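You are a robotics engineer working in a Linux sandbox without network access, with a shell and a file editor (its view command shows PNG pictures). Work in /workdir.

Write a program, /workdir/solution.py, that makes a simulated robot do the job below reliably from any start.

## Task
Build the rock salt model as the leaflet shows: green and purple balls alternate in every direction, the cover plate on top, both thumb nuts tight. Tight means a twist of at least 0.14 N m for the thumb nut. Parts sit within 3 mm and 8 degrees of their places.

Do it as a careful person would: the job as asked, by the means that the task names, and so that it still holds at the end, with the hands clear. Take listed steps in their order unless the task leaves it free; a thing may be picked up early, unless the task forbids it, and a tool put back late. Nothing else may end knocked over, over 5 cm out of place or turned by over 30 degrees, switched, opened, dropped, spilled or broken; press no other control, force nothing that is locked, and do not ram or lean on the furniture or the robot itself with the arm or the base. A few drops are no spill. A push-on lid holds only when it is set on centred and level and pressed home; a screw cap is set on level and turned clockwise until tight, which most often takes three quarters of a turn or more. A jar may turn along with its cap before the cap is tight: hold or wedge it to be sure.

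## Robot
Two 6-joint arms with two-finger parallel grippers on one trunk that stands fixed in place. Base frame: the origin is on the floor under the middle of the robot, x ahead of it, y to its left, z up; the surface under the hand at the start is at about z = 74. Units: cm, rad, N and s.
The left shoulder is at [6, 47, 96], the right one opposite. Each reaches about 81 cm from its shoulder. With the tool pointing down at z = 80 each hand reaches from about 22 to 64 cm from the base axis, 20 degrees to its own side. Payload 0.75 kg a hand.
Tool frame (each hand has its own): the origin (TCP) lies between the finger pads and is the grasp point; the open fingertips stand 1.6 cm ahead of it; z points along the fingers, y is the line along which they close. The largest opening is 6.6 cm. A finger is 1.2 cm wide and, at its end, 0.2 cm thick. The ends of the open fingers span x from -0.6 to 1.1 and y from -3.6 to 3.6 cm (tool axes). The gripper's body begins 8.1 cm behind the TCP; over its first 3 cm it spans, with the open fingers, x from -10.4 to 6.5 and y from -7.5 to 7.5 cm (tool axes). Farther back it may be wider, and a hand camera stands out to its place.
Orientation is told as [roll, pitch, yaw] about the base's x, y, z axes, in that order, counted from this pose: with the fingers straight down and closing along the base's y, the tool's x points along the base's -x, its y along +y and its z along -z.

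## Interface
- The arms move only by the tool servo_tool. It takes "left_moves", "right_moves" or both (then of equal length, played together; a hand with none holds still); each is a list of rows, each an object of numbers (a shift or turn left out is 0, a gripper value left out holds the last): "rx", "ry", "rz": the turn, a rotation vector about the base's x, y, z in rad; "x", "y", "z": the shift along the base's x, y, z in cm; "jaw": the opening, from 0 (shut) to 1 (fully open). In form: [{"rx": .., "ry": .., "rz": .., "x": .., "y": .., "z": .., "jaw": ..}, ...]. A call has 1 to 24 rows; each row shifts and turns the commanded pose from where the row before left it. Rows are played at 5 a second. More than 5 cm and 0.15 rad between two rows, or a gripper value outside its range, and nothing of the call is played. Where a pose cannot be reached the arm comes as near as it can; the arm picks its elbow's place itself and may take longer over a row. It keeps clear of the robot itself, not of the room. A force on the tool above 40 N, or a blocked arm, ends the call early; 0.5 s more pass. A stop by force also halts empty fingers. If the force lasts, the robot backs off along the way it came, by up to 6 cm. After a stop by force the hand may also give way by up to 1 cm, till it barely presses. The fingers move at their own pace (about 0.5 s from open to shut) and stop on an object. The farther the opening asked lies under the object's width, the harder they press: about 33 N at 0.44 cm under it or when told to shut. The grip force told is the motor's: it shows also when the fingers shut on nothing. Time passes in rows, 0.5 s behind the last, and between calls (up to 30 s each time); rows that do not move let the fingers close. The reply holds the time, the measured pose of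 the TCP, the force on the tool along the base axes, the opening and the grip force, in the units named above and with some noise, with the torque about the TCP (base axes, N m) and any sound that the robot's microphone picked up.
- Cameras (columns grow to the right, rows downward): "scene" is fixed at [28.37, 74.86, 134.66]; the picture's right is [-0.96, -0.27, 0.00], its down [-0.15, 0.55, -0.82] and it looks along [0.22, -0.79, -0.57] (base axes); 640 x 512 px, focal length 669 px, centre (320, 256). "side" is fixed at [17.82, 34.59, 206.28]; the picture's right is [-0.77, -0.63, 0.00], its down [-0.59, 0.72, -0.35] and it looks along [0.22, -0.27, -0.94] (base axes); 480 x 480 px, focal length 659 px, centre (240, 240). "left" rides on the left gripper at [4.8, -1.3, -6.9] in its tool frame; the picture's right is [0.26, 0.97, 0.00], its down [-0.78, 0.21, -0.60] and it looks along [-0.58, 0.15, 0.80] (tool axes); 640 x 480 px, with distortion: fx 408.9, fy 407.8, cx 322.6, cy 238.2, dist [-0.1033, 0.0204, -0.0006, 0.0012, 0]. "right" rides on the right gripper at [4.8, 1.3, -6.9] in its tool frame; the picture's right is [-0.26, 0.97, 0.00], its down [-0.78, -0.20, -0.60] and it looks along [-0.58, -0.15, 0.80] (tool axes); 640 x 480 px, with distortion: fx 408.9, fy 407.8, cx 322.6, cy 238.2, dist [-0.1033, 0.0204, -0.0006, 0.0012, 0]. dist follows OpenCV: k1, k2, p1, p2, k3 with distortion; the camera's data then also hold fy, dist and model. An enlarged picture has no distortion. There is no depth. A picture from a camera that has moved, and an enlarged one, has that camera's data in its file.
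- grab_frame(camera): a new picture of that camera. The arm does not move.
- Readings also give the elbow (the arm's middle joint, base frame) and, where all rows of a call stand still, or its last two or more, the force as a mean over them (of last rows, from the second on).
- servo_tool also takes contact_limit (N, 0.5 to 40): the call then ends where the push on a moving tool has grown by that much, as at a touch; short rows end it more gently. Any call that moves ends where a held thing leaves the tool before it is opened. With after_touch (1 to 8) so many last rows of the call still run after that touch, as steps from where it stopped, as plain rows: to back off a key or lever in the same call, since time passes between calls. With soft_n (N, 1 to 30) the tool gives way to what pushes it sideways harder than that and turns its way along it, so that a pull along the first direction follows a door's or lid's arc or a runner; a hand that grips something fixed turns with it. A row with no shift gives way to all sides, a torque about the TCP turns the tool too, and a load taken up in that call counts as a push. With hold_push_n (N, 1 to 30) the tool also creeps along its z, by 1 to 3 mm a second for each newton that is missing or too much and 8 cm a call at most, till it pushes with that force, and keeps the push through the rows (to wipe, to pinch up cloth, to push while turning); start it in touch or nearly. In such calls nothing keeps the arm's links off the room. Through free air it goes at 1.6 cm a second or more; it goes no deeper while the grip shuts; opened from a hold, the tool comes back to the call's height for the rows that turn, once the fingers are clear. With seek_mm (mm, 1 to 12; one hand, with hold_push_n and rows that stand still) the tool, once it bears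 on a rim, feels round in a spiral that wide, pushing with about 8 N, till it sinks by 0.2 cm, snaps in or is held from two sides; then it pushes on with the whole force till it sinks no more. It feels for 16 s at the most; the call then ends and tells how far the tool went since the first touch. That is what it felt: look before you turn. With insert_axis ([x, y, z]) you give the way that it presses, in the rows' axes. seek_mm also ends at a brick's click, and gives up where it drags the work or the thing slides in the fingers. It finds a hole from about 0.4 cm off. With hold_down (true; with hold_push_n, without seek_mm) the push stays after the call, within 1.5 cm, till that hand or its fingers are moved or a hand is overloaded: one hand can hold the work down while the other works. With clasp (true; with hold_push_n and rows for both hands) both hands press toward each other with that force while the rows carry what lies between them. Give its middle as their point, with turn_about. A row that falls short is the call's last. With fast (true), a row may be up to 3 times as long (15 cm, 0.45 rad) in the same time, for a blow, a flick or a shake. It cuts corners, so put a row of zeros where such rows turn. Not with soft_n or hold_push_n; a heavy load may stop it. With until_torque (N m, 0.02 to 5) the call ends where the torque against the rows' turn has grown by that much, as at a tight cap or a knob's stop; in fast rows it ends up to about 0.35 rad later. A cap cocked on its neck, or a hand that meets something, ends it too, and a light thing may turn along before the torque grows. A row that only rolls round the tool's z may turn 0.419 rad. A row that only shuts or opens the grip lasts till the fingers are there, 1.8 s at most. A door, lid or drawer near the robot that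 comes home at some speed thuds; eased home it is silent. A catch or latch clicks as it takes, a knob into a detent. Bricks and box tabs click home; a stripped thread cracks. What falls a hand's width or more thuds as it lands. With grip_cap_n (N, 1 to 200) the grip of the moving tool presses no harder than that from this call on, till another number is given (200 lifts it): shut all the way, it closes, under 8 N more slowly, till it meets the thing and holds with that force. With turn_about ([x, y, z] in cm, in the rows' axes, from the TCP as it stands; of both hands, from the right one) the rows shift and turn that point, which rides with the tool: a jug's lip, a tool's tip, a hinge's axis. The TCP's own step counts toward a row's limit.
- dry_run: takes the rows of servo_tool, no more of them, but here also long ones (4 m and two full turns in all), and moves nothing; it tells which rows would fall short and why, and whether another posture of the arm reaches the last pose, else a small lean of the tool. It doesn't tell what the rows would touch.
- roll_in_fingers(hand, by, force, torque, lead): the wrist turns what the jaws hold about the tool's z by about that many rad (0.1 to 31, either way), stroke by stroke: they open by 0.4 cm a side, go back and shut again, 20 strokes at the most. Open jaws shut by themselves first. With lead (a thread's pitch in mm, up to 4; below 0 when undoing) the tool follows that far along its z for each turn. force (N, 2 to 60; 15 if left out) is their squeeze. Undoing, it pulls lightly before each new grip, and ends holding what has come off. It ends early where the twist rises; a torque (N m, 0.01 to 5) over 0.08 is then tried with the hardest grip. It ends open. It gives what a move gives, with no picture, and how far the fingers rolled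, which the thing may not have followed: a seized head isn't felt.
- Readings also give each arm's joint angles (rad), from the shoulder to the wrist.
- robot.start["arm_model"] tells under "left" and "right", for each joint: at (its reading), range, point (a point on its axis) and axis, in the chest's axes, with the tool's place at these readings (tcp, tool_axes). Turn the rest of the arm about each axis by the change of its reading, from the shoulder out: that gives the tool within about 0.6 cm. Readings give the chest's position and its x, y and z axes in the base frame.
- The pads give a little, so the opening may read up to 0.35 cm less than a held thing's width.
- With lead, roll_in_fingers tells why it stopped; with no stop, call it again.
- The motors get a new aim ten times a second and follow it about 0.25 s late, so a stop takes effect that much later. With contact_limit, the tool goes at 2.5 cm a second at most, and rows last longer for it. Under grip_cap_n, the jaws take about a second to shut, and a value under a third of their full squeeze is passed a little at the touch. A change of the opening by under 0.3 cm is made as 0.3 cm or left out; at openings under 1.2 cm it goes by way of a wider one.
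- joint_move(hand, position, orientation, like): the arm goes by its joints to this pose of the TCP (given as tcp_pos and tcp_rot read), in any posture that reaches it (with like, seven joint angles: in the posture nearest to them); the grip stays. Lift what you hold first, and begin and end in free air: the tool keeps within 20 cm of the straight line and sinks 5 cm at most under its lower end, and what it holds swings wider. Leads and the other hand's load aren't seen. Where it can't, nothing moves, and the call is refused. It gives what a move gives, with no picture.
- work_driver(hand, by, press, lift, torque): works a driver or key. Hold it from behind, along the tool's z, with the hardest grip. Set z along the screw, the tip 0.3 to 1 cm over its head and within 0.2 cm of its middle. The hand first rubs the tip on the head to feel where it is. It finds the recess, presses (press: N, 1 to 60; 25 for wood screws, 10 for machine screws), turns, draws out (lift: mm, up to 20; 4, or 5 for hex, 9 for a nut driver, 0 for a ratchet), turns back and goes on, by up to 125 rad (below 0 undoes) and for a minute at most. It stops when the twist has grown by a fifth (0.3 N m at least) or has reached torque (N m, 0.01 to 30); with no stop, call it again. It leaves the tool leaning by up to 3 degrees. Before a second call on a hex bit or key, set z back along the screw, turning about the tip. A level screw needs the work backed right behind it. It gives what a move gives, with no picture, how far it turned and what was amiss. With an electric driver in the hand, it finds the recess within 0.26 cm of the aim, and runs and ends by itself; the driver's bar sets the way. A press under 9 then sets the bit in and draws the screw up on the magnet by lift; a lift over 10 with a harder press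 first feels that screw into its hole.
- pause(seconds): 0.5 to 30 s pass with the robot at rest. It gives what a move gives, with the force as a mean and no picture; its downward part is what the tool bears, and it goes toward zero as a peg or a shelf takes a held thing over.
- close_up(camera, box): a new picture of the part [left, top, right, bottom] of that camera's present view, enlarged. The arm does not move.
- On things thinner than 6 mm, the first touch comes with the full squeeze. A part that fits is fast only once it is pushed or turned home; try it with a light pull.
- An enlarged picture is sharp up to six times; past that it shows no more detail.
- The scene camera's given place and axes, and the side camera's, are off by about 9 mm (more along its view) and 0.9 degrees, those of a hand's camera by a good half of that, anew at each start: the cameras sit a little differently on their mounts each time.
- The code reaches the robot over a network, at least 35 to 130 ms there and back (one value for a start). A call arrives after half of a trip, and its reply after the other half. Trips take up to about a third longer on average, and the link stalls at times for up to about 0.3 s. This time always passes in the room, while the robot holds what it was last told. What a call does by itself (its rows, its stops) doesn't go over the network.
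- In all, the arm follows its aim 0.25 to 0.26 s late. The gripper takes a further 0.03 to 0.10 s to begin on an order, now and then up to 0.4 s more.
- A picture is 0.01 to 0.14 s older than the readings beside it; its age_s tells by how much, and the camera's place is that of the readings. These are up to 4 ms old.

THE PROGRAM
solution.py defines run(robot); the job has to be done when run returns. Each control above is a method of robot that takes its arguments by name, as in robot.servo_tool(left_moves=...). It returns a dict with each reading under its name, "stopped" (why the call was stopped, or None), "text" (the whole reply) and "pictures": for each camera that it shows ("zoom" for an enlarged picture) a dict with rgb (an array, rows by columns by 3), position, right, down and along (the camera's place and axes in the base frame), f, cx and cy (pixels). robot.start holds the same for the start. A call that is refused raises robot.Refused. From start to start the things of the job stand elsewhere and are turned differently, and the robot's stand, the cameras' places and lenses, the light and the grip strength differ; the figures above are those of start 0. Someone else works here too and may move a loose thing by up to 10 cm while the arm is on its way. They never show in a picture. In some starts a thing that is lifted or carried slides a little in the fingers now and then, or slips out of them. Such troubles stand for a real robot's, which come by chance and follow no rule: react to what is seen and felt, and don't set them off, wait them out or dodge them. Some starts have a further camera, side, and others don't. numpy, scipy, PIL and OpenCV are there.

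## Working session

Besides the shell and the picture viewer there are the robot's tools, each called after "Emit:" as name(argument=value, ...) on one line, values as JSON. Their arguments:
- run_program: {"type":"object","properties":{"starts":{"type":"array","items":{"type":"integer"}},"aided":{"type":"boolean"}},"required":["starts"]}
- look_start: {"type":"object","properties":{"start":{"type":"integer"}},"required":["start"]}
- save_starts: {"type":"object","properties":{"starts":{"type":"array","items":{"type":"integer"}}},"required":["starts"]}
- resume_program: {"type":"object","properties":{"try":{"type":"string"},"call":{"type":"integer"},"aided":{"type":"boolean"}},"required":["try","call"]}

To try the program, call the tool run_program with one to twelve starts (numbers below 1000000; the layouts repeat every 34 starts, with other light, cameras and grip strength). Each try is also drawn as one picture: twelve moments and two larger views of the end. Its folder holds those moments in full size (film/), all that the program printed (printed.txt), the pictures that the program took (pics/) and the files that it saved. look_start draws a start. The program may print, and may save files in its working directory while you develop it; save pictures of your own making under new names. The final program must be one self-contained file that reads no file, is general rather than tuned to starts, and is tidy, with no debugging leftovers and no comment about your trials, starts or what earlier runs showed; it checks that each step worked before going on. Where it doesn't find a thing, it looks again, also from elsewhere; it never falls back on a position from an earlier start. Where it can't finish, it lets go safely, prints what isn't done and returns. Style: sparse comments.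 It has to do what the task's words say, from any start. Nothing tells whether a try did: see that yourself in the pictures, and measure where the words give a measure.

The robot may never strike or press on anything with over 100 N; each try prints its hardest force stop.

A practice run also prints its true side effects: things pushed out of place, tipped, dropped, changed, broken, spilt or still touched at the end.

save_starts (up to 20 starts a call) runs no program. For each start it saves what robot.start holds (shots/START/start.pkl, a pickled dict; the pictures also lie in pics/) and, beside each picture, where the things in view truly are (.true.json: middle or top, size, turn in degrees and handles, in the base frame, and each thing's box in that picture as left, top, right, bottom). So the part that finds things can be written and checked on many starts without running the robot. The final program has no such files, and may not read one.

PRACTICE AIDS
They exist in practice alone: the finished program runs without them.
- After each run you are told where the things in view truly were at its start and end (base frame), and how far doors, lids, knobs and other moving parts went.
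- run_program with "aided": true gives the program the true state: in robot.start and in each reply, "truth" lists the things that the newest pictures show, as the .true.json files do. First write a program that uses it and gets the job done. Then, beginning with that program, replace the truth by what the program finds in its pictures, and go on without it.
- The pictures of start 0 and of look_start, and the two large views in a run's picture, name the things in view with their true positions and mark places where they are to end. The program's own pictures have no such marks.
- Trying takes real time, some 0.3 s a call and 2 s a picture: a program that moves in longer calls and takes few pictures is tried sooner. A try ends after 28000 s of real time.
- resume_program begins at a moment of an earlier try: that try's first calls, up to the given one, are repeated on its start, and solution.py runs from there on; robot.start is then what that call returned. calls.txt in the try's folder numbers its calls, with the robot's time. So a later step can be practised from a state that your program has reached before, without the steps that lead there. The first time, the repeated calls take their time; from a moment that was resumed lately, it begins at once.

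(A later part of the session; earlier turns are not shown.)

```bash
cd /workdir; cat src/50_job.py
```

```text
class Worker(Hand):
    """A hand that finds, fetches and fits the parts."""

    TIP = np.array([.815, 0, 1.555])  # the fingertips' lowest corner in the tool frame
    BODY = np.array([*itertools.product((-2, 2), np.linspace(-7.5, 7.5, 7), (-8.1, -11)),
                     *itertools.product((-4, 0, 6.5), (-4, 0, 4), (-8.1, -11, -15, -20))])
    CRUISE = 18.5
    CARRY_FORCE, SPIN_FORCE, FULL_FORCE = 20, 10, 200
    TURN_TILT = 43 * DEG
    TIGHT = .1

    def __init__(self, robot, side, progress):
        super().__init__(robot, side)
        self.progress = progress
        self.balls, self.stand = [], None
        self.board = self.pose()[0]
        self.origin = None

    def travel(self, p, R, gap=None, height=CRUISE):
        """Goes up, across and down."""
        level, (at, axes) = self.table + height, self.pose()
        stops = [(np.r_[at[:2], level], axes)] * int(at[2] < level - 1)
        stops += [(np.r_[p[:2], max(p[2], level)], R)] + [(p, R)] * int(p[2] < level)
        path = [self.q]
        for place, axes in stops:
            path += self.line(self.within_reach(place, axes), axes, path[-1], 3.5)
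        return self.follow(path[1:], gap)

    def observe(self, target, tilt, distance, swing=0, roll=0, height=CRUISE):
        p, R = self.vantage(target, self.bearing(target) + swing * DEG, tilt * DEG, distance, roll * DEG)
        self.travel(np.r_[p[:2], max(p[2], self.table + height)], R, height=height)
        return self.look()

    def park(self):
        azimuth = self.bearing(self.board)
        self.travel(np.r_[(self.board - 6 * heading(azimuth))[:2], self.table + self.CRUISE], attitude(azimuth, .45))

    def scan(self, spot, first=None):
        """Looks over the table within reach till `spot` finds something in a picture."""
        places = [self.shoulder + reach * heading(-self.sign * inward * DEG)
                  for reach, inward in itertools.product((62, 45), (42, 20, 62, 0))]
        for place in [first] * (first is not None) + places:
            found = spot(self.observe(np.r_[place[:2], self.table + 2], 12, 27))
            if found:
                return found

    def survey(self):
        """Calibrates the arm and its camera on the balls of its side and on the stand."""
        self.cal, self.table, self.seen, self.balls = np.zeros_like(self.cal), 74., [], []

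        def own(balls):
            return [ball for ball in balls if ball.p[1] * self.sign > 0]

        def spot(view):
            return own(ball for ball, _ in self.spot_balls(self.place_camera(view), 5))

        view = self.look()
        self.note_fingers(view, search=True)
        self.adjust()
        near, balls = spot(view) or self.scan(spot), []
        if not near:
            raise Failed(f"the {self.side} hand sees no balls on its side")
        for i, (swing, tilt, roll, distance) in enumerate([(0, 5, 0, 27), (-25, 15, -25, 24), (35, 30, 0, 22),
                                                           (20, 5, 25, 21), (45, 28, -20, 19), (-35, 30, 25, 22)]):
            self.board = np.r_[np.mean([ball.p[:2] for ball in near], 0), self.table + 3]
            view = self.observe(self.board, tilt, distance, self.sign * swing, roll, 11 if i else self.CRUISE)
            self.note_fingers(view)
            self.note_balls(view, balls, 4 if i < 3 else 2)
            self.adjust()
            near = own(balls) or near
        self.balls = own(balls)
        self.find_stand()
        for swing, tilt, distance, height in [(0, 15, 25, 3), (-25, 25, 20, 5), (0, 32, 14, 9),
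                                              (-45, 40, 13, 10), (40, 40, 13, 10)]:
            view = self.observe(self.stand.p + UP * height, tilt, distance, swing, height=16.5)
            self.search(view, self.stand, .6, .05)
            share, rows = self.fit(view, self.stand, [1, .1, .1, 1e-4])
            if share < .55:
                return False
            self.seen.append((view.q, self.stand, rows))
            misfit = self.adjust()
        self.misfit = misfit
        return misfit < .4

    def find_stand(self):
        def spot(view):
            return self.spot_stand(view, self.progress)

        stand = self.stand
        for _ in range(3):
            stand = self.scan(spot, stand and stand.p)
            closer = stand and spot(self.observe(stand.p + UP * 4, 15, 25))
            if closer:
                self.stand = closer
                return
        raise Failed(f"the {self.side} hand doesn't find the stand")

    def sight_stand(self, view):
        return self.sight(view, self.stand, .6, [.2, .05, .02, 1e-4], np.arange(-4, 5, 2) * DEG)

    def stand_moved(self, view):
        """Whether the little that shows of the stand speaks against its known place."""
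        stand = Stand(self.stand.p, self.stand.pose[3], self.progress)
        return len(self.outline(view, stand)) > 20 and self.fit(view, stand, [.2, .05, .02, 1e-4], (8, 4, 2))[0] < .3

    def find_ball(self, colour):
        def spot(view):
            self.balls = [ball for ball, _ in self.spot_balls(view, .6)
                          if norm(ball.p - self.shoulder) < 72 and norm((ball.p - self.stand.p)[:2]) > 5]
            return [ball for ball in self.balls if ball.colour == colour]

        balls = [ball for ball in self.balls if ball.colour == colour] or self.scan(spot, self.board)
        if not balls:
            raise Failed(f"no {colour} ball is found")
        ball = min(balls, key=lambda ball: norm(ball.p - self.shoulder))
        self.balls.remove(ball)
        return ball

    def find_part(self, kind):
        def spot(view):
            parts = [self.spot_plate(view)] if kind is Plate else self.spot_nuts(view)
            return [part for part in parts if part and part.p[2] < self.table + 4]

        parts = self.scan(spot, self.origin and self.origin[0])
        if parts:
            far = min(parts, key=lambda part: norm(part.p - self.shoulder))
            return min(spot(self.observe(far.p, 32, 18, height=16)), key=lambda part: norm(part.p - far.p), default=far)

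    def locate(self, view, thing):
        """Corrects the place of a loose part. Returns whether it is about where it was."""
        if not isinstance(thing, Ball):
            return self.sight(view, thing, 1.5, [.3, .1, .05, 1e-4], np.arange(-9, 10, 3) * DEG)
        rays = [view.R @ centre for centre, _ in see_balls(view, thing.colour)]
        rays = [ray for ray in rays if norm(view.p + ray - thing.p) < 2.5]
        if rays:
            thing.pose[:3] = view.p + rays[0] * (thing.p[2] - view.p[2]) / rays[0][2]
        return bool(rays)

    def strain(self, p, R):
        """How awkward a pose is: near the arm's full stretch, near a straight wrist, or close to the model."""
        q, body = self.posture(p, R), self.BODY @ R.T + p
        low = body[body[:, 2] < self.table + 16]
        crowding = 7 - norm(low[:, :2] - self.stand.p[:2]).min(initial=7)
        return (100 * max(0, .36 - q[4]) ** 2 + max(0, abs(q[3]) - 1.8) + max(0, self.stretch(p, R) - 56.3) ** 2
                + 3 * crowding)

    def plan(self, thing, corner):
        """Tool axes for taking a part and for fitting it. They lean alike, so the part stays level."""
        place, tip = thing.p - UP * thing.depth, self.stand.world(self.stand.tip(corner)) + UP * 2
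        quarters = np.arange(-1, 2) * np.pi / 2
        if isinstance(thing, Plate):
            takes, fits = (wrap(item.pose[3], np.pi / 2) + quarters for item in (thing, self.stand))
        else:
            takes, fits = np.arange(-70, 71, 10) * DEG, [self.bearing(tip)]
        # Parts are reached over the emptied peg board, where there is room for the gripper's body.
        best = 0 if isinstance(thing, Ball) else np.arctan2(*(thing.p - self.board)[1::-1])
        plans = []
        for tilt in np.arange(24, 47, 2) * DEG:
            take = min((self.strain(place - attitude(a, tilt) @ self.TIP, attitude(a, tilt)) + .5 * abs(a - best), a)
                       for a in takes)
            fit = min((self.strain(tip - attitude(a, tilt) @ self.TIP, attitude(a, tilt)), a) for a in fits)
            plans.append((take[0] + fit[0] + tilt, attitude(take[1], tilt), attitude(fit[1], tilt)))
        return min(plans, key=lambda plan: plan[0])[1:]

    def holding(self):
        return .7 * self.load.width < self.gap < self.load.width + .2

    def pick(self, thing, R):
        def goal(height):
            return np.r_[thing.p[:2], max(thing.p[2] - thing.depth, self.table + .3) + height]

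        opening = min(thing.width + 1.5, MAX_GAP)
        self.travel(goal(4.5) - R @ self.TIP, R, opening)
        for _ in range(3):
            turn = thing.pose[3]
            if not self.locate(self.look(), thing):
                return False
            if isinstance(thing, Plate):
                R = rot(UP * wrap(thing.pose[3] - turn, np.pi / 2)) @ R
            self.move(goal(2.5) - R @ self.TIP, R, 1.5)
            self.line_up(self.TIP, goal(2.5), R, .15)
            self.sink(2.5, 1.)
            there = self.locate(self.look(), thing)
            p, axes = self.pose()
            self.miss = p + axes @ self.TIP - goal(0)
            if there and norm(p + axes @ self.TIP - goal(0)) < .4:
                self.jaws(0, self.CARRY_FORCE)
                self.load, self.origin = thing, (p, axes)
                self.grip = axes.T @ (thing.p - p) * [1, 0, 1], axes.T @ thing.R
                if self.holding():
                    self.move(p + UP * 3, R, 1.2)
                    return True
                self.load = None
                self.jaws(opening)
            self.move(goal(4.5) - R @ self.TIP, R)
        return False

    def sight_load(self, view):
        """Measures how the load lies in the fingers. Returns whether it is still there."""
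        load, (p, R) = self.load, self.pose()
        if not self.holding():
            return False
        if isinstance(load, Ball):
            for centre, _ in see_balls(view, load.colour):
                if norm(view.p + view.R @ centre - load.p) < 1.5:
                    load.pose[:3] = view.p + view.R @ centre
        else:
            if isinstance(load, Nut):
                u, v = view.project(load.p - UP * .6)
                view = self.look((u - 100, v - 75, u + 100, v + 75))
            self.sight(view, load, .8, [.15, .15, .03, .03], np.arange(-20, 21, 4) * DEG, R[:, [2, 0, 1]])
        self.grip = R.T @ (load.p - p), R.T @ load.R
        return True

    def entry(self, corner, R):
        """Where the load meets the rod's tip, and the tool axes near `R` that set it level and square."""
        pose = Thing(np.zeros(3))
        pose.put(np.zeros(3), R @ self.grip[1])
        square = wrap(self.stand.pose[3] - pose.pose[3], np.pi / 2) if isinstance(self.load, Plate) else 0
        return (self.stand.world(self.stand.tip(corner)) + UP * self.load.under,
                rot(UP * square) @ rot(-np.r_[pose.pose[4:], 0]) @ R)

    def insert(self, entry):
        """Lowers the load onto the tip, step by step as it goes in. Returns whether it is on."""
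        load = self.load
        room = Nut.FREE if isinstance(load, Nut) else 1.
        for _ in range(3):
            self.sink(load.p[2] - entry[2] + room + .1, .4)
            if not self.sight_load(self.look()):
                return False
            self.miss = load.p - entry
            off, depth = (entry - load.p) * [1, 1, 0], entry[2] - load.p[2]
            if depth > .6 * room and norm(off) < .6:
                return True
            if depth < .12 or norm(off) > .6:
                return False
            if norm(off) > .25:
                self.move(self.pose()[0] + off, pace=.5)
        return False

    def thread(self, corner, R):
        """Sets the load on its rod, or the plate on all four, and lets go. Returns whether that worked."""
        load, approach, pushes = self.load, True, 0
        shift, shifts = np.zeros(3), itertools.cycle([0, -.12, .12, -.22, .22])
        for _ in range(14):
            entry, R = self.entry(corner, R)
            if approach:
                back = 4 * isinstance(load, Plate) * unit(R[:, 2] * [1, 1, 0])
                self.travel(entry + UP * (3 if back.any() else 1.5) - back - R @ self.grip[0], R)
                view = self.look()
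                if not self.sight_load(view):
                    return False
                if isinstance(load, Plate):
                    if self.stand_moved(view):
                        return False
                elif not self.sight_stand(view):
                    self.find_stand()
                    continue
                entry, R = self.entry(corner, R)
                self.move(entry + UP * 1.5 - R @ self.grip[0], R, 1.5)
            self.move(entry + shift + UP * .55 - R @ self.grip[0], R, 1.)
            self.line_up(self.grip[0], entry + shift + UP * .55, R, .12 if isinstance(load, Ball) else .08)
            view = self.look()
            if not self.sight_load(view):
                return False
            approach = not (isinstance(load, Plate) or self.sight_stand(view))
            entry = self.entry(corner, R)[0]
            self.miss = load.p - entry
            if approach or norm((load.p - entry - shift)[:2]) > (.2 if isinstance(load, Ball) else .13):
                continue
            if self.insert(entry):
                if not isinstance(load, Nut):
                    self.sink(load.p[2] - self.stand.p[2] - (10.3 if isinstance(load, Ball) else Stand.PLATE_TOP))
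                self.release()
                return True
            shift, pushes = next(shifts) * unit(R[:, 2] * [1, 1, 0]), pushes + 1
            self.move(self.pose()[0] + UP * 2.5, R, 1.)
            if not self.holding() or pushes == (2 if isinstance(load, Ball) else 6):
                break
        return False

    def release(self):
        self.jaws(self.load.width + (.8 if isinstance(self.load, Ball) else 1.5))
        self.load = None
        p, R = self.pose()
        self.move(p + UP * 4 - R[:, 2], R, 2.)

    def put_back(self):
        if self.load and self.holding():
            p, R = self.origin
            self.travel(p + UP * 2.5, R)
            self.line_up(np.zeros(3), p + UP * 2.5, R, .12)
            self.sink(2.4)
            self.release()
        self.load = None

    def confirm(self, corner):
        """Whether the last ball on this rod shows at its seat."""
        stack = self.progress.stacks[corner]
        seat = self.stand.rod(corner, Stand.FIRST_LEVEL + (len(stack) - 1) * Stand.LEVEL)
        for swing in (0, 30, -30):
            view = self.observe(self.stand.p + UP * 5, 24, 22, swing)
            if not self.sight_stand(view):
                self.find_stand()
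                continue
            eye, radius = (view.p - self.stand.p) @ self.stand.R, Ball.RADIUS[stack[-1]]
            toward = unit(eye - seat)
            points = seat + radius * np.concatenate([np.cos(a) * toward + np.sin(a) * around(toward, 16)
                                                     for a in (.3, .6, .9)])
            points = points[visible(eye, points, [ball for ball in self.stand.balls() if norm(ball[0] - seat) > .1])]
            local = view.local(self.stand.world(points))
            pixels = view.pixels(local[self.unhidden(view, local)])
            if len(pixels) > 10:
                self.cover = view.sample(pixels, colour_mask(view, stack[-1]).astype(np.float32)).mean()
                if self.cover > .6:
                    return True
        return False

    def add(self, thing, corner):
        take, fit = self.plan(thing, corner)
        if isinstance(thing, Plate):
            # The plate will hide the stand, so the stand is sighted first, from the same posture.
            for _ in range(2):
                self.travel(self.stand.world(self.stand.tip(corner)) + UP * 1.8 - fit @ self.TIP, fit)
                if self.sight_stand(self.look()):
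                    break
                self.find_stand()
        done = self.pick(thing, take) and self.thread(corner, fit)
        self.put_back()
        return done

    def add_ball(self, colour, corner):
        for _ in range(5):
            if self.add(self.find_ball(colour), corner):
                self.progress.stacks[corner].append(colour)
                if self.confirm(corner):
                    return
                self.progress.stacks[corner].pop()
            self.balls = []
        raise Failed(f"a {colour} ball isn't on its rod")

    def add_plate(self):
        for _ in range(4):
            plate = self.find_part(Plate)
            if plate and self.add(plate, (0, 0)):
                self.progress.covered = True
                if any(self.sight_stand(self.observe(self.stand.p + UP * Stand.PLATE_TOP, 35, 13, swing))
                       for swing in (0, 25)):
                    return
                self.progress.covered = False
        raise Failed("the cover plate isn't on the stand")

    def add_nut(self, corner):
        for _ in range(4):
            nut = self.find_part(Nut)
            if nut and self.add(nut, corner):
                self.progress.nuts[corner] = Stand.THREAD_TIP - Stand.PLATE_TOP + Nut.under - Nut.FREE
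                return
        raise Failed("a thumb nut isn't on its rod")

    def nut(self, corner):
        return Nut(self.stand.world(self.stand.rod(corner, Stand.PLATE_TOP + self.progress.nuts[corner])))

    def sweep(self, corner):
        """The azimuths from which this hand can hold a nut, clear of the other one."""
        grip = self.nut(corner).p - UP * Nut.TURN_DEPTH
        others = [unit(self.nut(other).p - grip) for other in self.progress.nuts if other != corner]
        return [a for a in self.bearing(grip) + np.arange(-45, 46, 3) * DEG
                if self.stretch(grip - attitude(a, self.TURN_TILT) @ self.TIP, attitude(a, self.TURN_TILT)) < 57.3
                and all(heading(a) @ other > -.5 for other in others)]

    def arc(self, grips, azimuths, rows):
        """Joint readings that swing the leaning hand round its fingertips, from one place and azimuth to another."""
        turns = [(t, attitude(azimuths[0] + t * (azimuths[1] - azimuths[0]), self.TURN_TILT)) for t in eased(rows)]
        return [self.posture(grips[0] + t * (grips[1] - grips[0]) - R @ self.TIP, R) for t, R in turns]

    def fingertips(self):
        p, R = self.pose()
        return p + R @ self.TIP

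    def twist(self):
        return self.torque[2] - np.cross(self.fingertips() - self.pose()[0], self.force)[2] / 100

    def sight_nut(self, view, corner):
        """Measures a nut's height over the plate. Returns where to hold it, or None if it isn't where it was."""
        if self.sight_stand(view):
            nut = self.nut(corner)
            if self.sight(view, nut, .4, [.06, .1, 1e-4, 1e-4], axes=np.eye(3)[:, [2, 0, 1]]):
                self.progress.nuts[corner] = nut.p[2] - self.stand.p[2] - Stand.PLATE_TOP
                return nut.p - UP * Nut.TURN_DEPTH

    def straddle(self, corner):
        """Sets the open fingers round a nut, at the start of the sweep. Returns whether the nut is there."""
        for swing in (20, 0, -20):
            grip = self.sight_nut(self.observe(self.nut(corner).p - UP, 42, 12, swing, height=16.5), corner)
            if grip is not None:
                R = attitude(max(self.sweep(corner)), self.TURN_TILT)
                self.travel(grip + UP * 3 - R @ self.TIP, R, Nut.width + 2, 16.5)
                self.move(grip + UP * 2 - R @ self.TIP, R, 1.)
                self.line_up(self.TIP, grip + UP * 2, R, .15)
                self.sink(1.7)
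                return True
            self.find_stand()
        return False

    def strokes(self, corner):
        """Turns a nut clockwise by swinging the leaning hand round its axis. Yields the twist of each stroke.

        The swing is rehearsed with open fingers till it runs true, lest it lift the nut or drag the stand.
        Ends when the hand has to be set on anew.
        """
        sweep = self.sweep(corner)
        knots = np.linspace(max(sweep), min(sweep), 5)
        wind_up, at = knots[0] + 7 * DEG, knots[0]
        self.learn(1)
        grips = np.tile(self.fingertips(), (5, 1))
        last, lean, true, misses = grips[0].copy(), None, False, 0
        while misses < 8:
            back = self.arc([last, grips[0]], [at, wind_up], 16) + self.arc(grips[[0, 0]], [wind_up, knots[0]], 5)
            places = [None if self.follow(back, learn=0) else self.sight_nut(self.look(), corner)]
            if places[0] is None:
                return
            tips, twists = [self.fingertips()], []
            miss = tips[0] - places[0]
            live = true and norm(miss) < .3
            if live:
                self.jaws(0, self.FULL_FORCE if self.seated(corner) else self.SPIN_FORCE)
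                if abs(self.gap + .1 - Nut.width) > .25:
                    return
            course = grips - np.outer(np.arange(5), UP) * .04 * live
            for i in range(4):
                if self.follow(self.arc(course[i:i + 2], knots[i:i + 2], 6), learn=0):
                    return
                tips.append(self.fingertips())
                twists.append(self.twist())
                if lean is None:
                    places.append(self.sight_nut(self.look(), corner))
            last, at = course[-1], knots[-1]
            if lean is None:
                if any(place is None for place in places):
                    return
                lean = np.array(places) - places[0]
            errors = np.array(tips) - tips[0] - lean
            self.note(corner, live, miss, errors, twists, lean)
            if live:
                self.jaws(Nut.width + 2)
                misses = 0
                yield np.array(twists)
            else:
                true, misses = norm(errors).max() < .25, misses + 1
                grips -= (.4 if true else .8) * errors
            grips -= (.35 if true else .8) * miss

    def note(self, *a):
        pass

    def seated(self, corner):
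        return self.progress.nuts[corner] < Nut.under + .1

    def tighten(self, corner):
        """Runs a nut down with a light grip and tightens it with the full one. Returns False if it comes off.

        The fingers slip before the thread can strip. The twist is told against that of the free-running strokes.
        """
        free, tight, count = [], 0, 0
        for _ in range(4):
            if not self.straddle(corner):
                return False
            for twists in self.strokes(corner):
                count += 1
                if self.seated(corner) and len(free) > 2:
                    tight += np.mean(twists - np.median(free, 0)) > self.TIGHT
                else:
                    free.append(twists)
                if tight == 3 or count > 45:
                    break
            self.jaws(Nut.width + 2)
            self.move(self.pose()[0] + UP * 4, pace=2.)
            if tight == 3:
                return True
            if count > 45:
                break
        raise Failed("a thumb nut isn't tight")


def prepare(hands):
    for hand in hands:
        if not any(hand.survey() for _ in range(3)):
            raise Failed(f"the {hand.side} hand can't make sense of its pictures")
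        hand.park()
    left, right = hands
    if abs(wrap(left.stand.pose[3] - right.stand.pose[3])) > np.pi / 2:
        right.stand.pose[3] += np.pi


def fasten(hands, corner):
    right, progress = hands[1], hands[1].progress
    for _ in range(3):
        if corner not in progress.nuts:
            right.add_nut(corner)
        turner = max(hands, key=lambda hand: len(hand.sweep(corner)) + 2 * (hand is right))
        if turner is not right:
            right.park()
        tight = turner.tighten(corner)
        turner.park()
        if tight:
            progress.tight.append(corner)
            return
        del progress.nuts[corner]
    raise Failed("a thumb nut doesn't stay on its rod")


def build(hands, progress):
    left, right = hands
    for step, (corners, colour) in enumerate(Stand.STEPS):
        for hand, corner in zip(hands, sorted(corners, key=lambda c: -left.stand.world(left.stand.rod(c))[1])):
            if len(progress.stacks[corner]) <= step // 2:
                hand.add_ball(colour, corner)
                hand.park()
    if not progress.covered:
        right.add_plate()
    for corner in sorted(Stand.THREADED, key=lambda c: -norm(right.stand.world(right.stand.rod(c)) - right.shoulder)):
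        if corner not in progress.tight:
            fasten(hands, corner)


def run(robot):
    progress = Progress()
    hands = [Worker(robot, side, progress) for side in ("left", "right")]
    try:
        prepare(hands)
        build(hands, progress)
        print("The rock salt model is built.")
    except (Failed, robot.Refused) as trouble:
        print(f"Not finished: {trouble}.")
        for hand in hands:
            hand.put_back()
            hand.park()
```

```bash
cd /workdir; cat src/10_arm.py src/20_view.py src/25_things.py
```

```text
"""Builds the rock salt model: twelve balls, the cover plate and two thumb nuts. Units: cm, rad, N."""
import itertools

import cv2
import numpy as np
from scipy.spatial.transform import Rotation

DEG = np.pi / 180
UP = np.array([0., 0., 1.])
TOOL_DOWN = np.diag([-1., 1., -1.])
MAX_GAP = 6.6


class Failed(Exception):
    pass


def unit(v):
    v = np.asarray(v, float)
    return v / (np.linalg.norm(v, axis=-1, keepdims=True) + 1e-12)


def norm(v):
    return np.linalg.norm(v, axis=-1)


def rot(vector):
    return Rotation.from_rotvec(vector).as_matrix()


def rotvec(matrix):
    return Rotation.from_matrix(matrix).as_rotvec()


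def wrap(angle, period=2 * np.pi):
    return (angle + period / 2) % period - period / 2


def heading(azimuth):
    return np.array([np.cos(azimuth), np.sin(azimuth), 0.])


def attitude(azimuth, tilt):
    """Tool axes with a level closing line and the fingers leaning from straight down toward azimuth."""
    return rot(UP * azimuth) @ rot([0, -tilt, 0]) @ TOOL_DOWN


def eased(count):
    """Shares of a way that is begun and ended gently."""
    return (1 - np.cos(np.linspace(0, np.pi, count + 1)[1:])) / 2


def apply(matrix, vector):
    return (matrix @ vector[..., None])[..., 0]


def solve(residuals, x, robust, rounds=12):
    """Least squares in which the first `robust` residuals may be outliers."""
    for turn in range(rounds):
        r = residuals(x)
        J = np.array([residuals(x + step) - r for step in np.eye(len(x)) * 1e-5]).T / 1e-5
        weights = np.ones(len(r))
        scale = max(1.5, 2 * np.median(np.abs(r[:robust]))) * max(1, 4 - turn)
        weights[:robust] = 1 / (1 + (r[:robust] / scale) ** 2)
        step = np.linalg.solve(J.T @ (J * weights[:, None]), J.T @ (weights * r))
        x = x - step
        if turn > 2 and np.abs(J @ step).max() < .05:
            break
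    return x


class Arm:
    """One arm. Poses are true ones: the joint readings corrected by the calibration `cal`."""

    JOINTS = [0, 1, 3, 4, 5, 6]
    SLACK = np.array([4.5, 14, 8, 3.5, 2.5, 3.5]) * 1e-3
    RUN_UP = np.array([5, 8, 9, 12, 12, 14]) * 1e-3
    # joint offsets, sag of three joints, shift and lean of the base, shift and turn of the camera
    CAL_SIGMA = np.r_[[.03] * 3, [.05] * 3, .012, .006, .004, [.3] * 3, [.003] * 2, [.6] * 3, [.008] * 3]

    def __init__(self, robot, side):
        self.robot, self.side = robot, side
        start = robot.start
        model = start["arm_model"][side]
        chest, origin = np.array(start["chest axes"]).T, np.array(start["chest position"])
        self.zero = np.array(model["at"])[self.JOINTS]
        self.limits = np.array(model["range"])[self.JOINTS]
        self.axes = unit(np.array(model["axis"])[self.JOINTS] @ chest.T)
        self.points = np.array(model["point"])[self.JOINTS] @ chest.T + origin
        self.home = chest @ model["tcp"] + origin, rot(rotvec(chest @ np.array(model["tool_axes"]).T))
        self.shoulder = self.points[1]
        self.sign = np.sign(self.shoulder[1])
        self.cal = np.zeros(len(self.CAL_SIGMA))
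        self.drag = np.zeros(6)
        self.read(start)
        self.goal = self.q
        camera = View(start["pictures"][side])
        p, R = self.forward(self.q)
        self.mount = R.T @ (camera.p - p), R.T @ camera.R

    def forward(self, q, jacobian=False):
        q = np.asarray(q, float)
        R, t = np.eye(3), np.zeros(3)
        axes, points = [], []
        for i, (axis, point) in enumerate(zip(self.axes, self.points)):
            axes.append(R @ axis)
            points.append(R @ point + t)
            turn = rot((q[..., i] - self.zero[i])[..., None] * axis)
            t = t + apply(R, point - turn @ point)
            R = R @ turn
        p, R = R @ self.home[0] + t, R @ self.home[1]
        if not jacobian:
            return p, R
        return p, R, np.r_[np.cross(axes, p - np.array(points)).T, np.array(axes).T]

    def true(self, q, cal=None):
        cal = self.cal if cal is None else cal
        q = np.asarray(q, float)
        pitch = np.cumsum(q[..., [1, 2, 4]], axis=-1)
        sag = np.zeros_like(q)
        sag[..., 4] = np.cos(pitch[..., 2] - 1.57)
        sag[..., 2] = .8 * np.cos(pitch[..., 1] - 1.57) + .3 * sag[..., 4]
        sag[..., 1] = .5 * np.sin(pitch[..., 0] + .2) + .6 * sag[..., 2]
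        p, R = self.forward(q + cal[:6] + sag * [0, cal[6], cal[7], 0, cal[8], 0])
        lean = rot(np.r_[cal[12:14], 0])
        return (p - self.shoulder) @ lean.T + self.shoulder + cal[9:12], lean @ R

    def eye(self, cal=None):
        """The hand camera's place and axes in the tool frame."""
        cal = self.cal if cal is None else cal
        return self.mount[0] + cal[14:17], self.mount[1] @ rot(cal[17:20])

    def inverse(self, p, R, q=None, model=None):
        q = np.array(self.q if q is None else q)
        for _ in range(40):
            at, axes = (model or self.true)(q)
            J = self.forward(q, True)[2] * np.array([1, 1, 1, 20, 20, 20])[:, None]
            miss = np.r_[p - at, 20 * rotvec(R @ axes.T)]
            if norm(miss) < 2e-3:
                break
            step = np.linalg.solve(J.T @ J + .02 * np.eye(6), J.T @ miss)
            q += step * min(1, .3 / (np.abs(step).max() + 1e-12))
        return q

    def stretch(self, p, R):
        return norm(p - 20 * R[:, 2] - self.shoulder)

    def within_reach(self, p, R):
        while self.stretch(p, R) > 58:
            p = p + .3 * unit(self.shoulder - p + 20 * R[:, 2])
        return p

    def bearing(self, p):
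        return np.arctan2(p[1] - self.shoulder[1], p[0] - self.shoulder[0])

    def read(self, reply):
        side = self.side
        self.reply = reply
        R = Rotation.from_euler("xyz", reply[side + "_tcp_rot"]).as_matrix() @ TOOL_DOWN
        joints = np.array(reply[side + "_joint angles"])[self.JOINTS]
        self.q = self.inverse(np.array(reply[side + "_tcp_pos"]), R, joints, self.forward)
        self.gap = reply[side + "_finger_gap"]
        self.force, self.torque = np.array(reply[side + "_contact_force"]), np.array(reply[side + "_ft_torque"])

    def pose(self):
        return self.true(self.q)

    def learn(self, share):
        """Has the next move make up for this share of the last one's miss."""
        self.goal = self.goal + share * (self.q - self.goal)

    def follow(self, path, gap=None, hold=False, learn=1.):
        """Moves along the joint readings `path`, each aim ahead by its joint's dead band. Returns why it stopped."""
        self.learn(learn)
        aims, last = [self.goal + self.drag], self.goal
        for q in path:
            moves = (np.abs(q - last) > 1.5e-3) & (not hold)
            self.drag = np.where(moves, np.sign(q - last) * self.SLACK, self.drag)
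            last = np.where(moves, q, last)
            aims.append(q + self.drag)
        self.goal = path[-1]
        p, R = self.forward(np.array(aims))
        rows = []
        for i in range(len(path)):
            step = np.r_[p[i + 1] - p[i], rotvec(R[i + 1] @ R[i].T)]
            parts = int(max(norm(step[:3]) / 4.9, norm(step[3:]) / .147)) + 1
            rows += [dict(zip(("x", "y", "z", "rx", "ry", "rz"), (step / parts).tolist())) for _ in range(parts)]
        if gap is not None:
            rows[0]["jaw"] = float(np.clip(gap / MAX_GAP, 0, 1))
        for i in range(0, len(rows), 24):
            self.read(self.robot.servo_tool(**{self.side + "_moves": rows[i:i + 24]}))
            if self.reply["stopped"]:
                self.goal, self.drag = self.q, np.zeros(6)
                return self.reply["stopped"]

    def jaws(self, gap, force=None):
        options = {"grip_cap_n": force} if force else {}
        rows = [{"jaw": float(np.clip(gap / MAX_GAP, 0, 1))}]
        self.read(self.robot.servo_tool(**{self.side + "_moves": rows}, **options))

    def posture(self, p, R):
        """Joint readings for a pose, with the wrist bent forward."""
        azimuth = self.bearing(p - 20 * R[:, 2])
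        waist = self.zero[0] + self.axes[0, 2] * (azimuth - self.bearing(self.home[0]))
        wrist = self.inverse(p - 20 * R[:, 2] - 20 * UP, attitude(azimuth, 0), [waist, .5, 1.6, 0, 1, 0])
        forearm = self.true(wrist * [1, 1, 1, 0, 0, 0])[1]
        bend = forearm.T @ R[:, 2]
        roll = np.arctan2(-bend[1], bend[0]) * np.sign(self.axes[3] @ (self.points[4] - self.points[2]))
        q = self.inverse(p, R, np.r_[wrist[:3], -roll, np.arccos(min(bend[2], 1)), roll])
        q[[3, 5]] = wrap(q[[3, 5]])
        return q

    def line(self, p, R, start=None, pace=3.):
        """Joint readings along a straight move that eases in and out. The wrist's joints turn evenly."""
        q = first = self.q if start is None else start
        last = self.posture(p, R)
        p0, R0 = self.true(first)
        rows = max(norm(p - p0) / pace, norm(rotvec(R @ R0.T)) / .13, np.abs(last - first).max() / .2)
        path = []
        for t in eased(int(1.4 * rows) + 2):
            q = first + t * (last - first)
            for _ in range(3):
                J = self.forward(q, True)[2][:3, :3]
                q[:3] += np.linalg.solve(J.T @ J + .1 * np.eye(3), J.T @ (p0 + t * (p - p0) - self.true(q)[0]))
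            path.append(q)
        return path

    def move(self, p, R=None, pace=3.):
        R = self.pose()[1] if R is None else R
        return self.follow(self.line(self.within_reach(p, R), R, pace=pace))

    def line_up(self, grip, goal, R, tolerance, tries=8):
        """Brings the tool's point `grip` to `goal`, every joint arriving the way it goes on when the tool sinks."""
        q = self.posture(goal - R @ grip, R)
        way = np.where(self.posture(goal - R @ grip - UP, R) - q > -1e-3, 1, -1)
        for attempt in range(tries):
            self.follow([q - way * self.RUN_UP * share for share in (1, 1, 1, .6, .25, 0)], learn=(1, .8, .5)[min(attempt, 2)])
            p, axes = self.pose()
            if norm((p + axes @ grip - goal) * [1, 1, .4]) < tolerance:
                break

    def sink(self, depth, pace=.6):
        p, R = self.pose()
        return self.follow(self.line(p - UP * depth, R, pace=pace), hold=True)


class View:
    """A picture with its camera's lens, place `p` and axes `R`."""

    def __init__(self, picture):
        self.image = np.asarray(picture["rgb"], np.float32)
        self.height, self.width = self.image.shape[:2]
        self.f = picture["f"]
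        self.lens = np.array([[self.f, 0, picture["cx"] - .5],
                              [0, picture.get("fy", self.f), picture["cy"] - .5], [0, 0, 1]])
        self.dist = np.array(picture.get("dist", np.zeros(5)), float)
        self.p = np.array(picture["position"], float)
        self.R = rot(rotvec(np.c_[picture["right"], picture["down"], picture["along"]]))

    def rays(self, pixels):
        flat = cv2.undistortPointsIter(np.asarray(pixels, float).reshape(-1, 1, 2), self.lens, self.dist,
                                       None, None, (3, 20, 1e-7)).reshape(-1, 2)
        return unit(np.c_[flat, np.ones(len(flat))])

    def pixels(self, local):
        """Pixels of points in the camera's frame."""
        depth = np.maximum(local[..., 2], 1e-3)
        x, y = local[..., 0] / depth, local[..., 1] / depth
        k1, k2, p1, p2, k3 = self.dist
        r = np.minimum(x * x + y * y, 2.)
        gain = 1 + r * (k1 + r * (k2 + r * k3))
        u = x * gain + 2 * p1 * x * y + p2 * (r + 2 * x * x)
        v = y * gain + p1 * (r + 2 * y * y) + 2 * p2 * x * y
        return np.stack([self.lens[0, 0] * u + self.lens[0, 2], self.lens[1, 1] * v + self.lens[1, 2]], -1)

    def local(self, points):
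        return (np.asarray(points, float) - self.p) @ self.R

    def project(self, points):
        return self.pixels(self.local(points))

    def inside(self, pixels, margin=2):
        u, v = pixels[..., 0], pixels[..., 1]
        return (u > margin) & (v > margin) & (u < self.width - 1 - margin) & (v < self.height - 1 - margin)

    def sample(self, pixels, image=None):
        image = self.image if image is None else image
        grid = np.clip(pixels, -9, 9999).astype(np.float32).reshape(-1, pixels.shape[-2], 2)
        values = cv2.remap(image, grid, None, cv2.INTER_LINEAR, borderMode=cv2.BORDER_REPLICATE)
        return values.reshape(pixels.shape[:-1] + image.shape[2:])

    def across(self, local, tangents):
        """Pixels of edge points and the direction across each edge."""
        pixels = self.pixels(local)
        along = unit(self.pixels(local + .01 * tangents) - pixels)
        return pixels, along[..., ::-1] * [-1, 1]

    def step(self, pixels, normals, width):
        """Change of the log colour across edges."""
        return np.log((self.sample(pixels + width * normals) + 15) / (self.sample(pixels - width * normals) + 15))

    def snap(self, pixels, normals, reach, rising=False):
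        """How far along its normal the strongest edge lies from each pixel, and whether there is one."""
        offsets = np.arange(-reach - 1.5, reach + 1.51, .5)
        lines = pixels + offsets[:, None, None] * normals
        profile = sum(self.sample(lines + k * normals[:, ::-1] * [1, -1]) for k in (-1, 0, 1)) / 3
        slope = profile[2:] - profile[:-2]
        slope = np.maximum(slope.mean(-1), 0) if rising else norm(slope) / 1.7
        offsets = offsets[1:-1, None]
        best = (slope * (1 - .4 * (offsets / (reach + 1)) ** 2)).argmax(0)
        peak = slope[best, np.arange(len(best))]
        weights = np.maximum(slope - .6 * peak, 0) * (np.abs(offsets - offsets[best, 0]) <= 2)
        shift = (weights * offsets).sum(0) / (weights.sum(0) + 1e-9)
        return shift, (peak > 2.5) & (np.abs(shift) < reach) & self.inside(lines[0]) & self.inside(lines[-1])

    def planes(self, pixels, normals):
        """Normals of the planes through the camera that hold the edges at these pixels."""
        return unit(np.cross(self.rays(pixels), self.rays(pixels + normals[:, ::-1] * [1, -1])))


def around(axis, count):
    first = unit(np.cross(axis, [.1, 1, 0]))
    turn = np.arange(count)[:, None] * 2 * np.pi / count
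    return np.cos(turn) * first + np.sin(turn) * np.cross(axis, first)


def segment(a, b, count, margin=.12):
    a, b = np.array(a, float), np.array(b, float)
    return np.c_[a + np.linspace(margin, 1 - margin, count)[:, None] * (b - a), np.tile(unit(b - a), (count, 1))]


def circle(centre, radius, count):
    turn = np.arange(count) * 2 * np.pi / count
    spokes = np.c_[np.cos(turn), np.sin(turn), np.zeros(count)]
    return np.c_[centre + radius * spokes, np.cross(UP, spokes)]


def flanks(foot, height, radius, eye, count):
    """The two sides of an upright cylinder as seen from `eye`."""
    toward = (eye - foot) * [1, 1, 0]
    share = min(radius / norm(toward), 1)
    side = np.cross(UP, unit(toward)) * np.sqrt(1 - share ** 2)
    feet = [foot + radius * (share * unit(toward) + sign * side) for sign in (1, -1)]
    return np.r_[segment(feet[0], feet[0] + UP * height, count, .05),
                 segment(feet[1] + UP * height, feet[1], count, .05)]


def finger_edges(gap):
    """The fingertips' outline in the tool frame; each tangent runs with the finger on the same side."""
    corners = np.array([[1.527, 1.755, -2], [.815, .193, 1.555], [.815, -.006, 1.555],
                        [-.167, -.006, 1.552], [-1.457, .356, -2]]) + [0, gap / 2, 0]
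    edges = np.r_[segment(*corners[:2], 8), segment(*corners[2:4], 6, .15), segment(*corners[3:], 8)]
    return np.r_[edges, edges * [1, -1, 1, -1, 1, -1]]


def limb(centre, radius, eye, count):
    """The outline of a sphere as seen from `eye`."""
    toward, share = unit(eye - centre), radius / norm(eye - centre)
    spokes = around(toward, count)
    return np.c_[centre + radius * (share * toward + np.sqrt(1 - share ** 2) * spokes), np.cross(toward, spokes)]


def facing(edges, centre, eye):
    return unit((edges[:, :3] - centre) * [1, 1, 0]) @ unit((eye - centre) * [1, 1, 0])


def visible(eye, points, spheres):
    rays, distance = unit(points - eye), norm(points - eye)
    free = np.ones(distance.shape, bool)
    for centre, radius in spheres:
        along = rays @ (centre - eye)
        free &= (norm(eye + along[..., None] * rays - centre) > radius + .15) | (along > distance - .05)
        free &= norm(points - centre) > radius - .05
    return free


def axes_of(pose):
    return rot(np.r_[pose[4:], 0]) @ rot(UP * pose[3])


class Thing:
    """`pose` is its place, its turn and its lean. `rest` is the place's height over the table at the start."""

    def __init__(self, place, turn=0.):
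        self.pose = np.r_[place, turn, 0, 0]

    @property
    def p(self):
        return self.pose[:3]

    @property
    def R(self):
        return axes_of(self.pose)

    def put(self, p, R):
        lean = np.cross(UP, R[:, 2])
        lean = unit(lean) * np.arctan2(norm(lean), R[2, 2])
        self.pose = np.r_[p, rotvec(rot(-lean) @ R)[2], lean[:2]]

    def world(self, points):
        return np.asarray(points, float) @ self.R.T + self.p


class Ball(Thing):
    RADIUS = {"green": 2.04, "purple": 1.195}
    HALF_HEIGHT = {"green": 1.98, "purple": 1.08}
    GRASP_DEPTH = {"green": 1.15, "purple": .78}
    BOARD = 1.2

    def __init__(self, colour, place):
        super().__init__(place)
        self.name, self.colour, self.radius = colour + " ball", colour, self.RADIUS[colour]
        self.width, self.under, self.depth = 2 * self.radius, self.HALF_HEIGHT[colour], self.GRASP_DEPTH[colour]
        self.rest = self.BOARD + self.under

    def spheres(self):
        return [(self.p, self.radius)]


class Progress:
    """What is on the stand: the balls' colours on each rod, the plate, and the nuts' heights over the plate."""

    def __init__(self):
        self.stacks = {corner: [] for corner in Stand.CORNERS}
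        self.covered = False
        self.nuts = {}
        self.tight = []


class Stand(Thing):
    """Its place is the middle of the base's top. Threaded rods stand on the diagonal x = y."""

    rest = 1.7
    HALF, PITCH, ROD = 6., 3.355, .243
    COLLAR, COLLAR_HEIGHT = .605, 1.
    THREAD, THREAD_TIP, PLAIN_TIP = 10.75, 12.05, 11.22
    FIRST_LEVEL, LEVEL, PLATE_TOP = 2.07, 3.07, 11.02
    THREADED, COLLARED = [(1, 1), (-1, -1)], [(-1, 1), (1, -1)]
    CORNERS = THREADED + COLLARED
    STEPS = [(COLLARED, "purple"), (THREADED, "green"), (THREADED, "purple"),
             (COLLARED, "green"), (COLLARED, "purple"), (THREADED, "green")]

    def __init__(self, place, turn, progress):
        super().__init__(place, turn)
        self.progress = progress

    def rod(self, corner, height=0.):
        return np.r_[np.array(corner) * self.PITCH / 2, height]

    def tip(self, corner):
        return self.rod(corner, self.PLAIN_TIP if corner in self.COLLARED else self.THREAD_TIP)

    def balls(self):
        return [(self.rod(corner, self.FIRST_LEVEL + level * self.LEVEL), Ball.RADIUS[colour])
                for corner, stack in self.progress.stacks.items() for level, colour in enumerate(stack)]

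    def edges(self, eye):
        square = self.HALF * np.array([[1, 1, 0], [-1, 1, 0], [-1, -1, 0], [1, -1, 0]])
        edges = [segment(a, b, 10) for a, b in zip(square, np.roll(square, -1, 0)) if (eye - a) @ (a + b) < 0]
        edges += [limb(centre, radius, eye, 14) for centre, radius in self.balls()]
        for corner in self.CORNERS:
            foot = self.rod(corner)
            edges.append(flanks(foot + UP * 2, self.THREAD - 2, self.ROD, eye, 14))
            if corner in self.THREADED:
                rim = circle(foot + UP * self.THREAD, self.ROD, 16)
                edges.append(rim[facing(rim, foot, eye) > .6])
            else:
                rim = circle(foot + UP * self.COLLAR_HEIGHT, self.COLLAR, 16)
                edges.append(rim[facing(rim, foot, eye) > -.7])
        edges = np.concatenate(edges)
        edges = edges[visible(eye, edges[:, :3], self.balls())]
        if self.progress.covered:
            plate = Plate(UP * self.PLATE_TOP)
            edges = np.r_[edges[visible(eye, edges[:, :3], plate.spheres())],
                          plate.edges(eye - plate.p) + np.r_[plate.p, 0, 0, 0]]
        for corner, height in self.progress.nuts.items():
            edges = edges[visible(eye, edges[:, :3], Nut(self.rod(corner, self.PLATE_TOP + height)).spheres())]
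        return edges


class Plate(Thing):
    """Its place is the middle of its top."""

    name, rest, width, under, depth = "cover plate", 2.4, 5.6, .8, .95
    HOLE = .3
    HOLES = np.array([np.r_[corner, 0] for corner in Stand.CORNERS]) * Stand.PITCH / 2

    def spheres(self):
        return [(self.world([x, y, -.4]), .65) for x, y in itertools.product(np.linspace(-2.4, 2.4, 7), repeat=2)]

    def edges(self, eye):
        square = self.width / 2 * np.array([[1, 1, 0], [-1, 1, 0], [-1, -1, 0], [1, -1, 0]])
        edges = [circle(hole, self.HOLE, 12) for hole in self.HOLES]
        for a, b in zip(square, np.roll(square, -1, 0)):
            edges.append(segment(a, b, 12))
            if unit(eye - a) @ unit(a + b) > .15:
                edges.append(segment(a - UP * self.under, b - UP * self.under, 8))
        return np.concatenate(edges)


class Nut(Thing):
    """Its place is the middle of its top."""

    name, rest, width, under, depth = "thumb nut", 2.23, 2.118, 1.432, 1.05
    BAND, CHAMFER, BOSS, HOLE = .905, .1, .762, .282
    TURN_DEPTH = .97
    FREE = .55  # how far it drops onto a rod before the thread takes

    def spheres(self):
        return [(self.p - UP * .6, 1.25)]

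    def edges(self, eye):
        radius, middle = self.width / 2, np.zeros(3)
        top, low = circle(middle, radius - self.CHAMFER, 32), circle(-UP * self.BAND, radius, 32)
        boss = circle(-UP * self.under, self.BOSS, 32)
        boss = np.r_[boss[facing(boss, middle, eye) > .1], flanks(-UP * self.under, .3, self.BOSS, eye, 4)]
        rays = eye - boss[:, :3]
        crossing = boss[:, :3] + rays * ((-self.BAND - boss[:, 2]) / np.maximum(rays[:, 2], .01))[:, None]
        return np.r_[circle(middle, self.HOLE, 20), top[facing(top, middle, eye) < -.3],
                     low[facing(low, middle, eye) > .35], boss[norm(crossing[:, :2]) > radius + .15],
                     flanks(-UP * self.BAND, self.BAND - self.CHAMFER, radius, eye, 6)]
```

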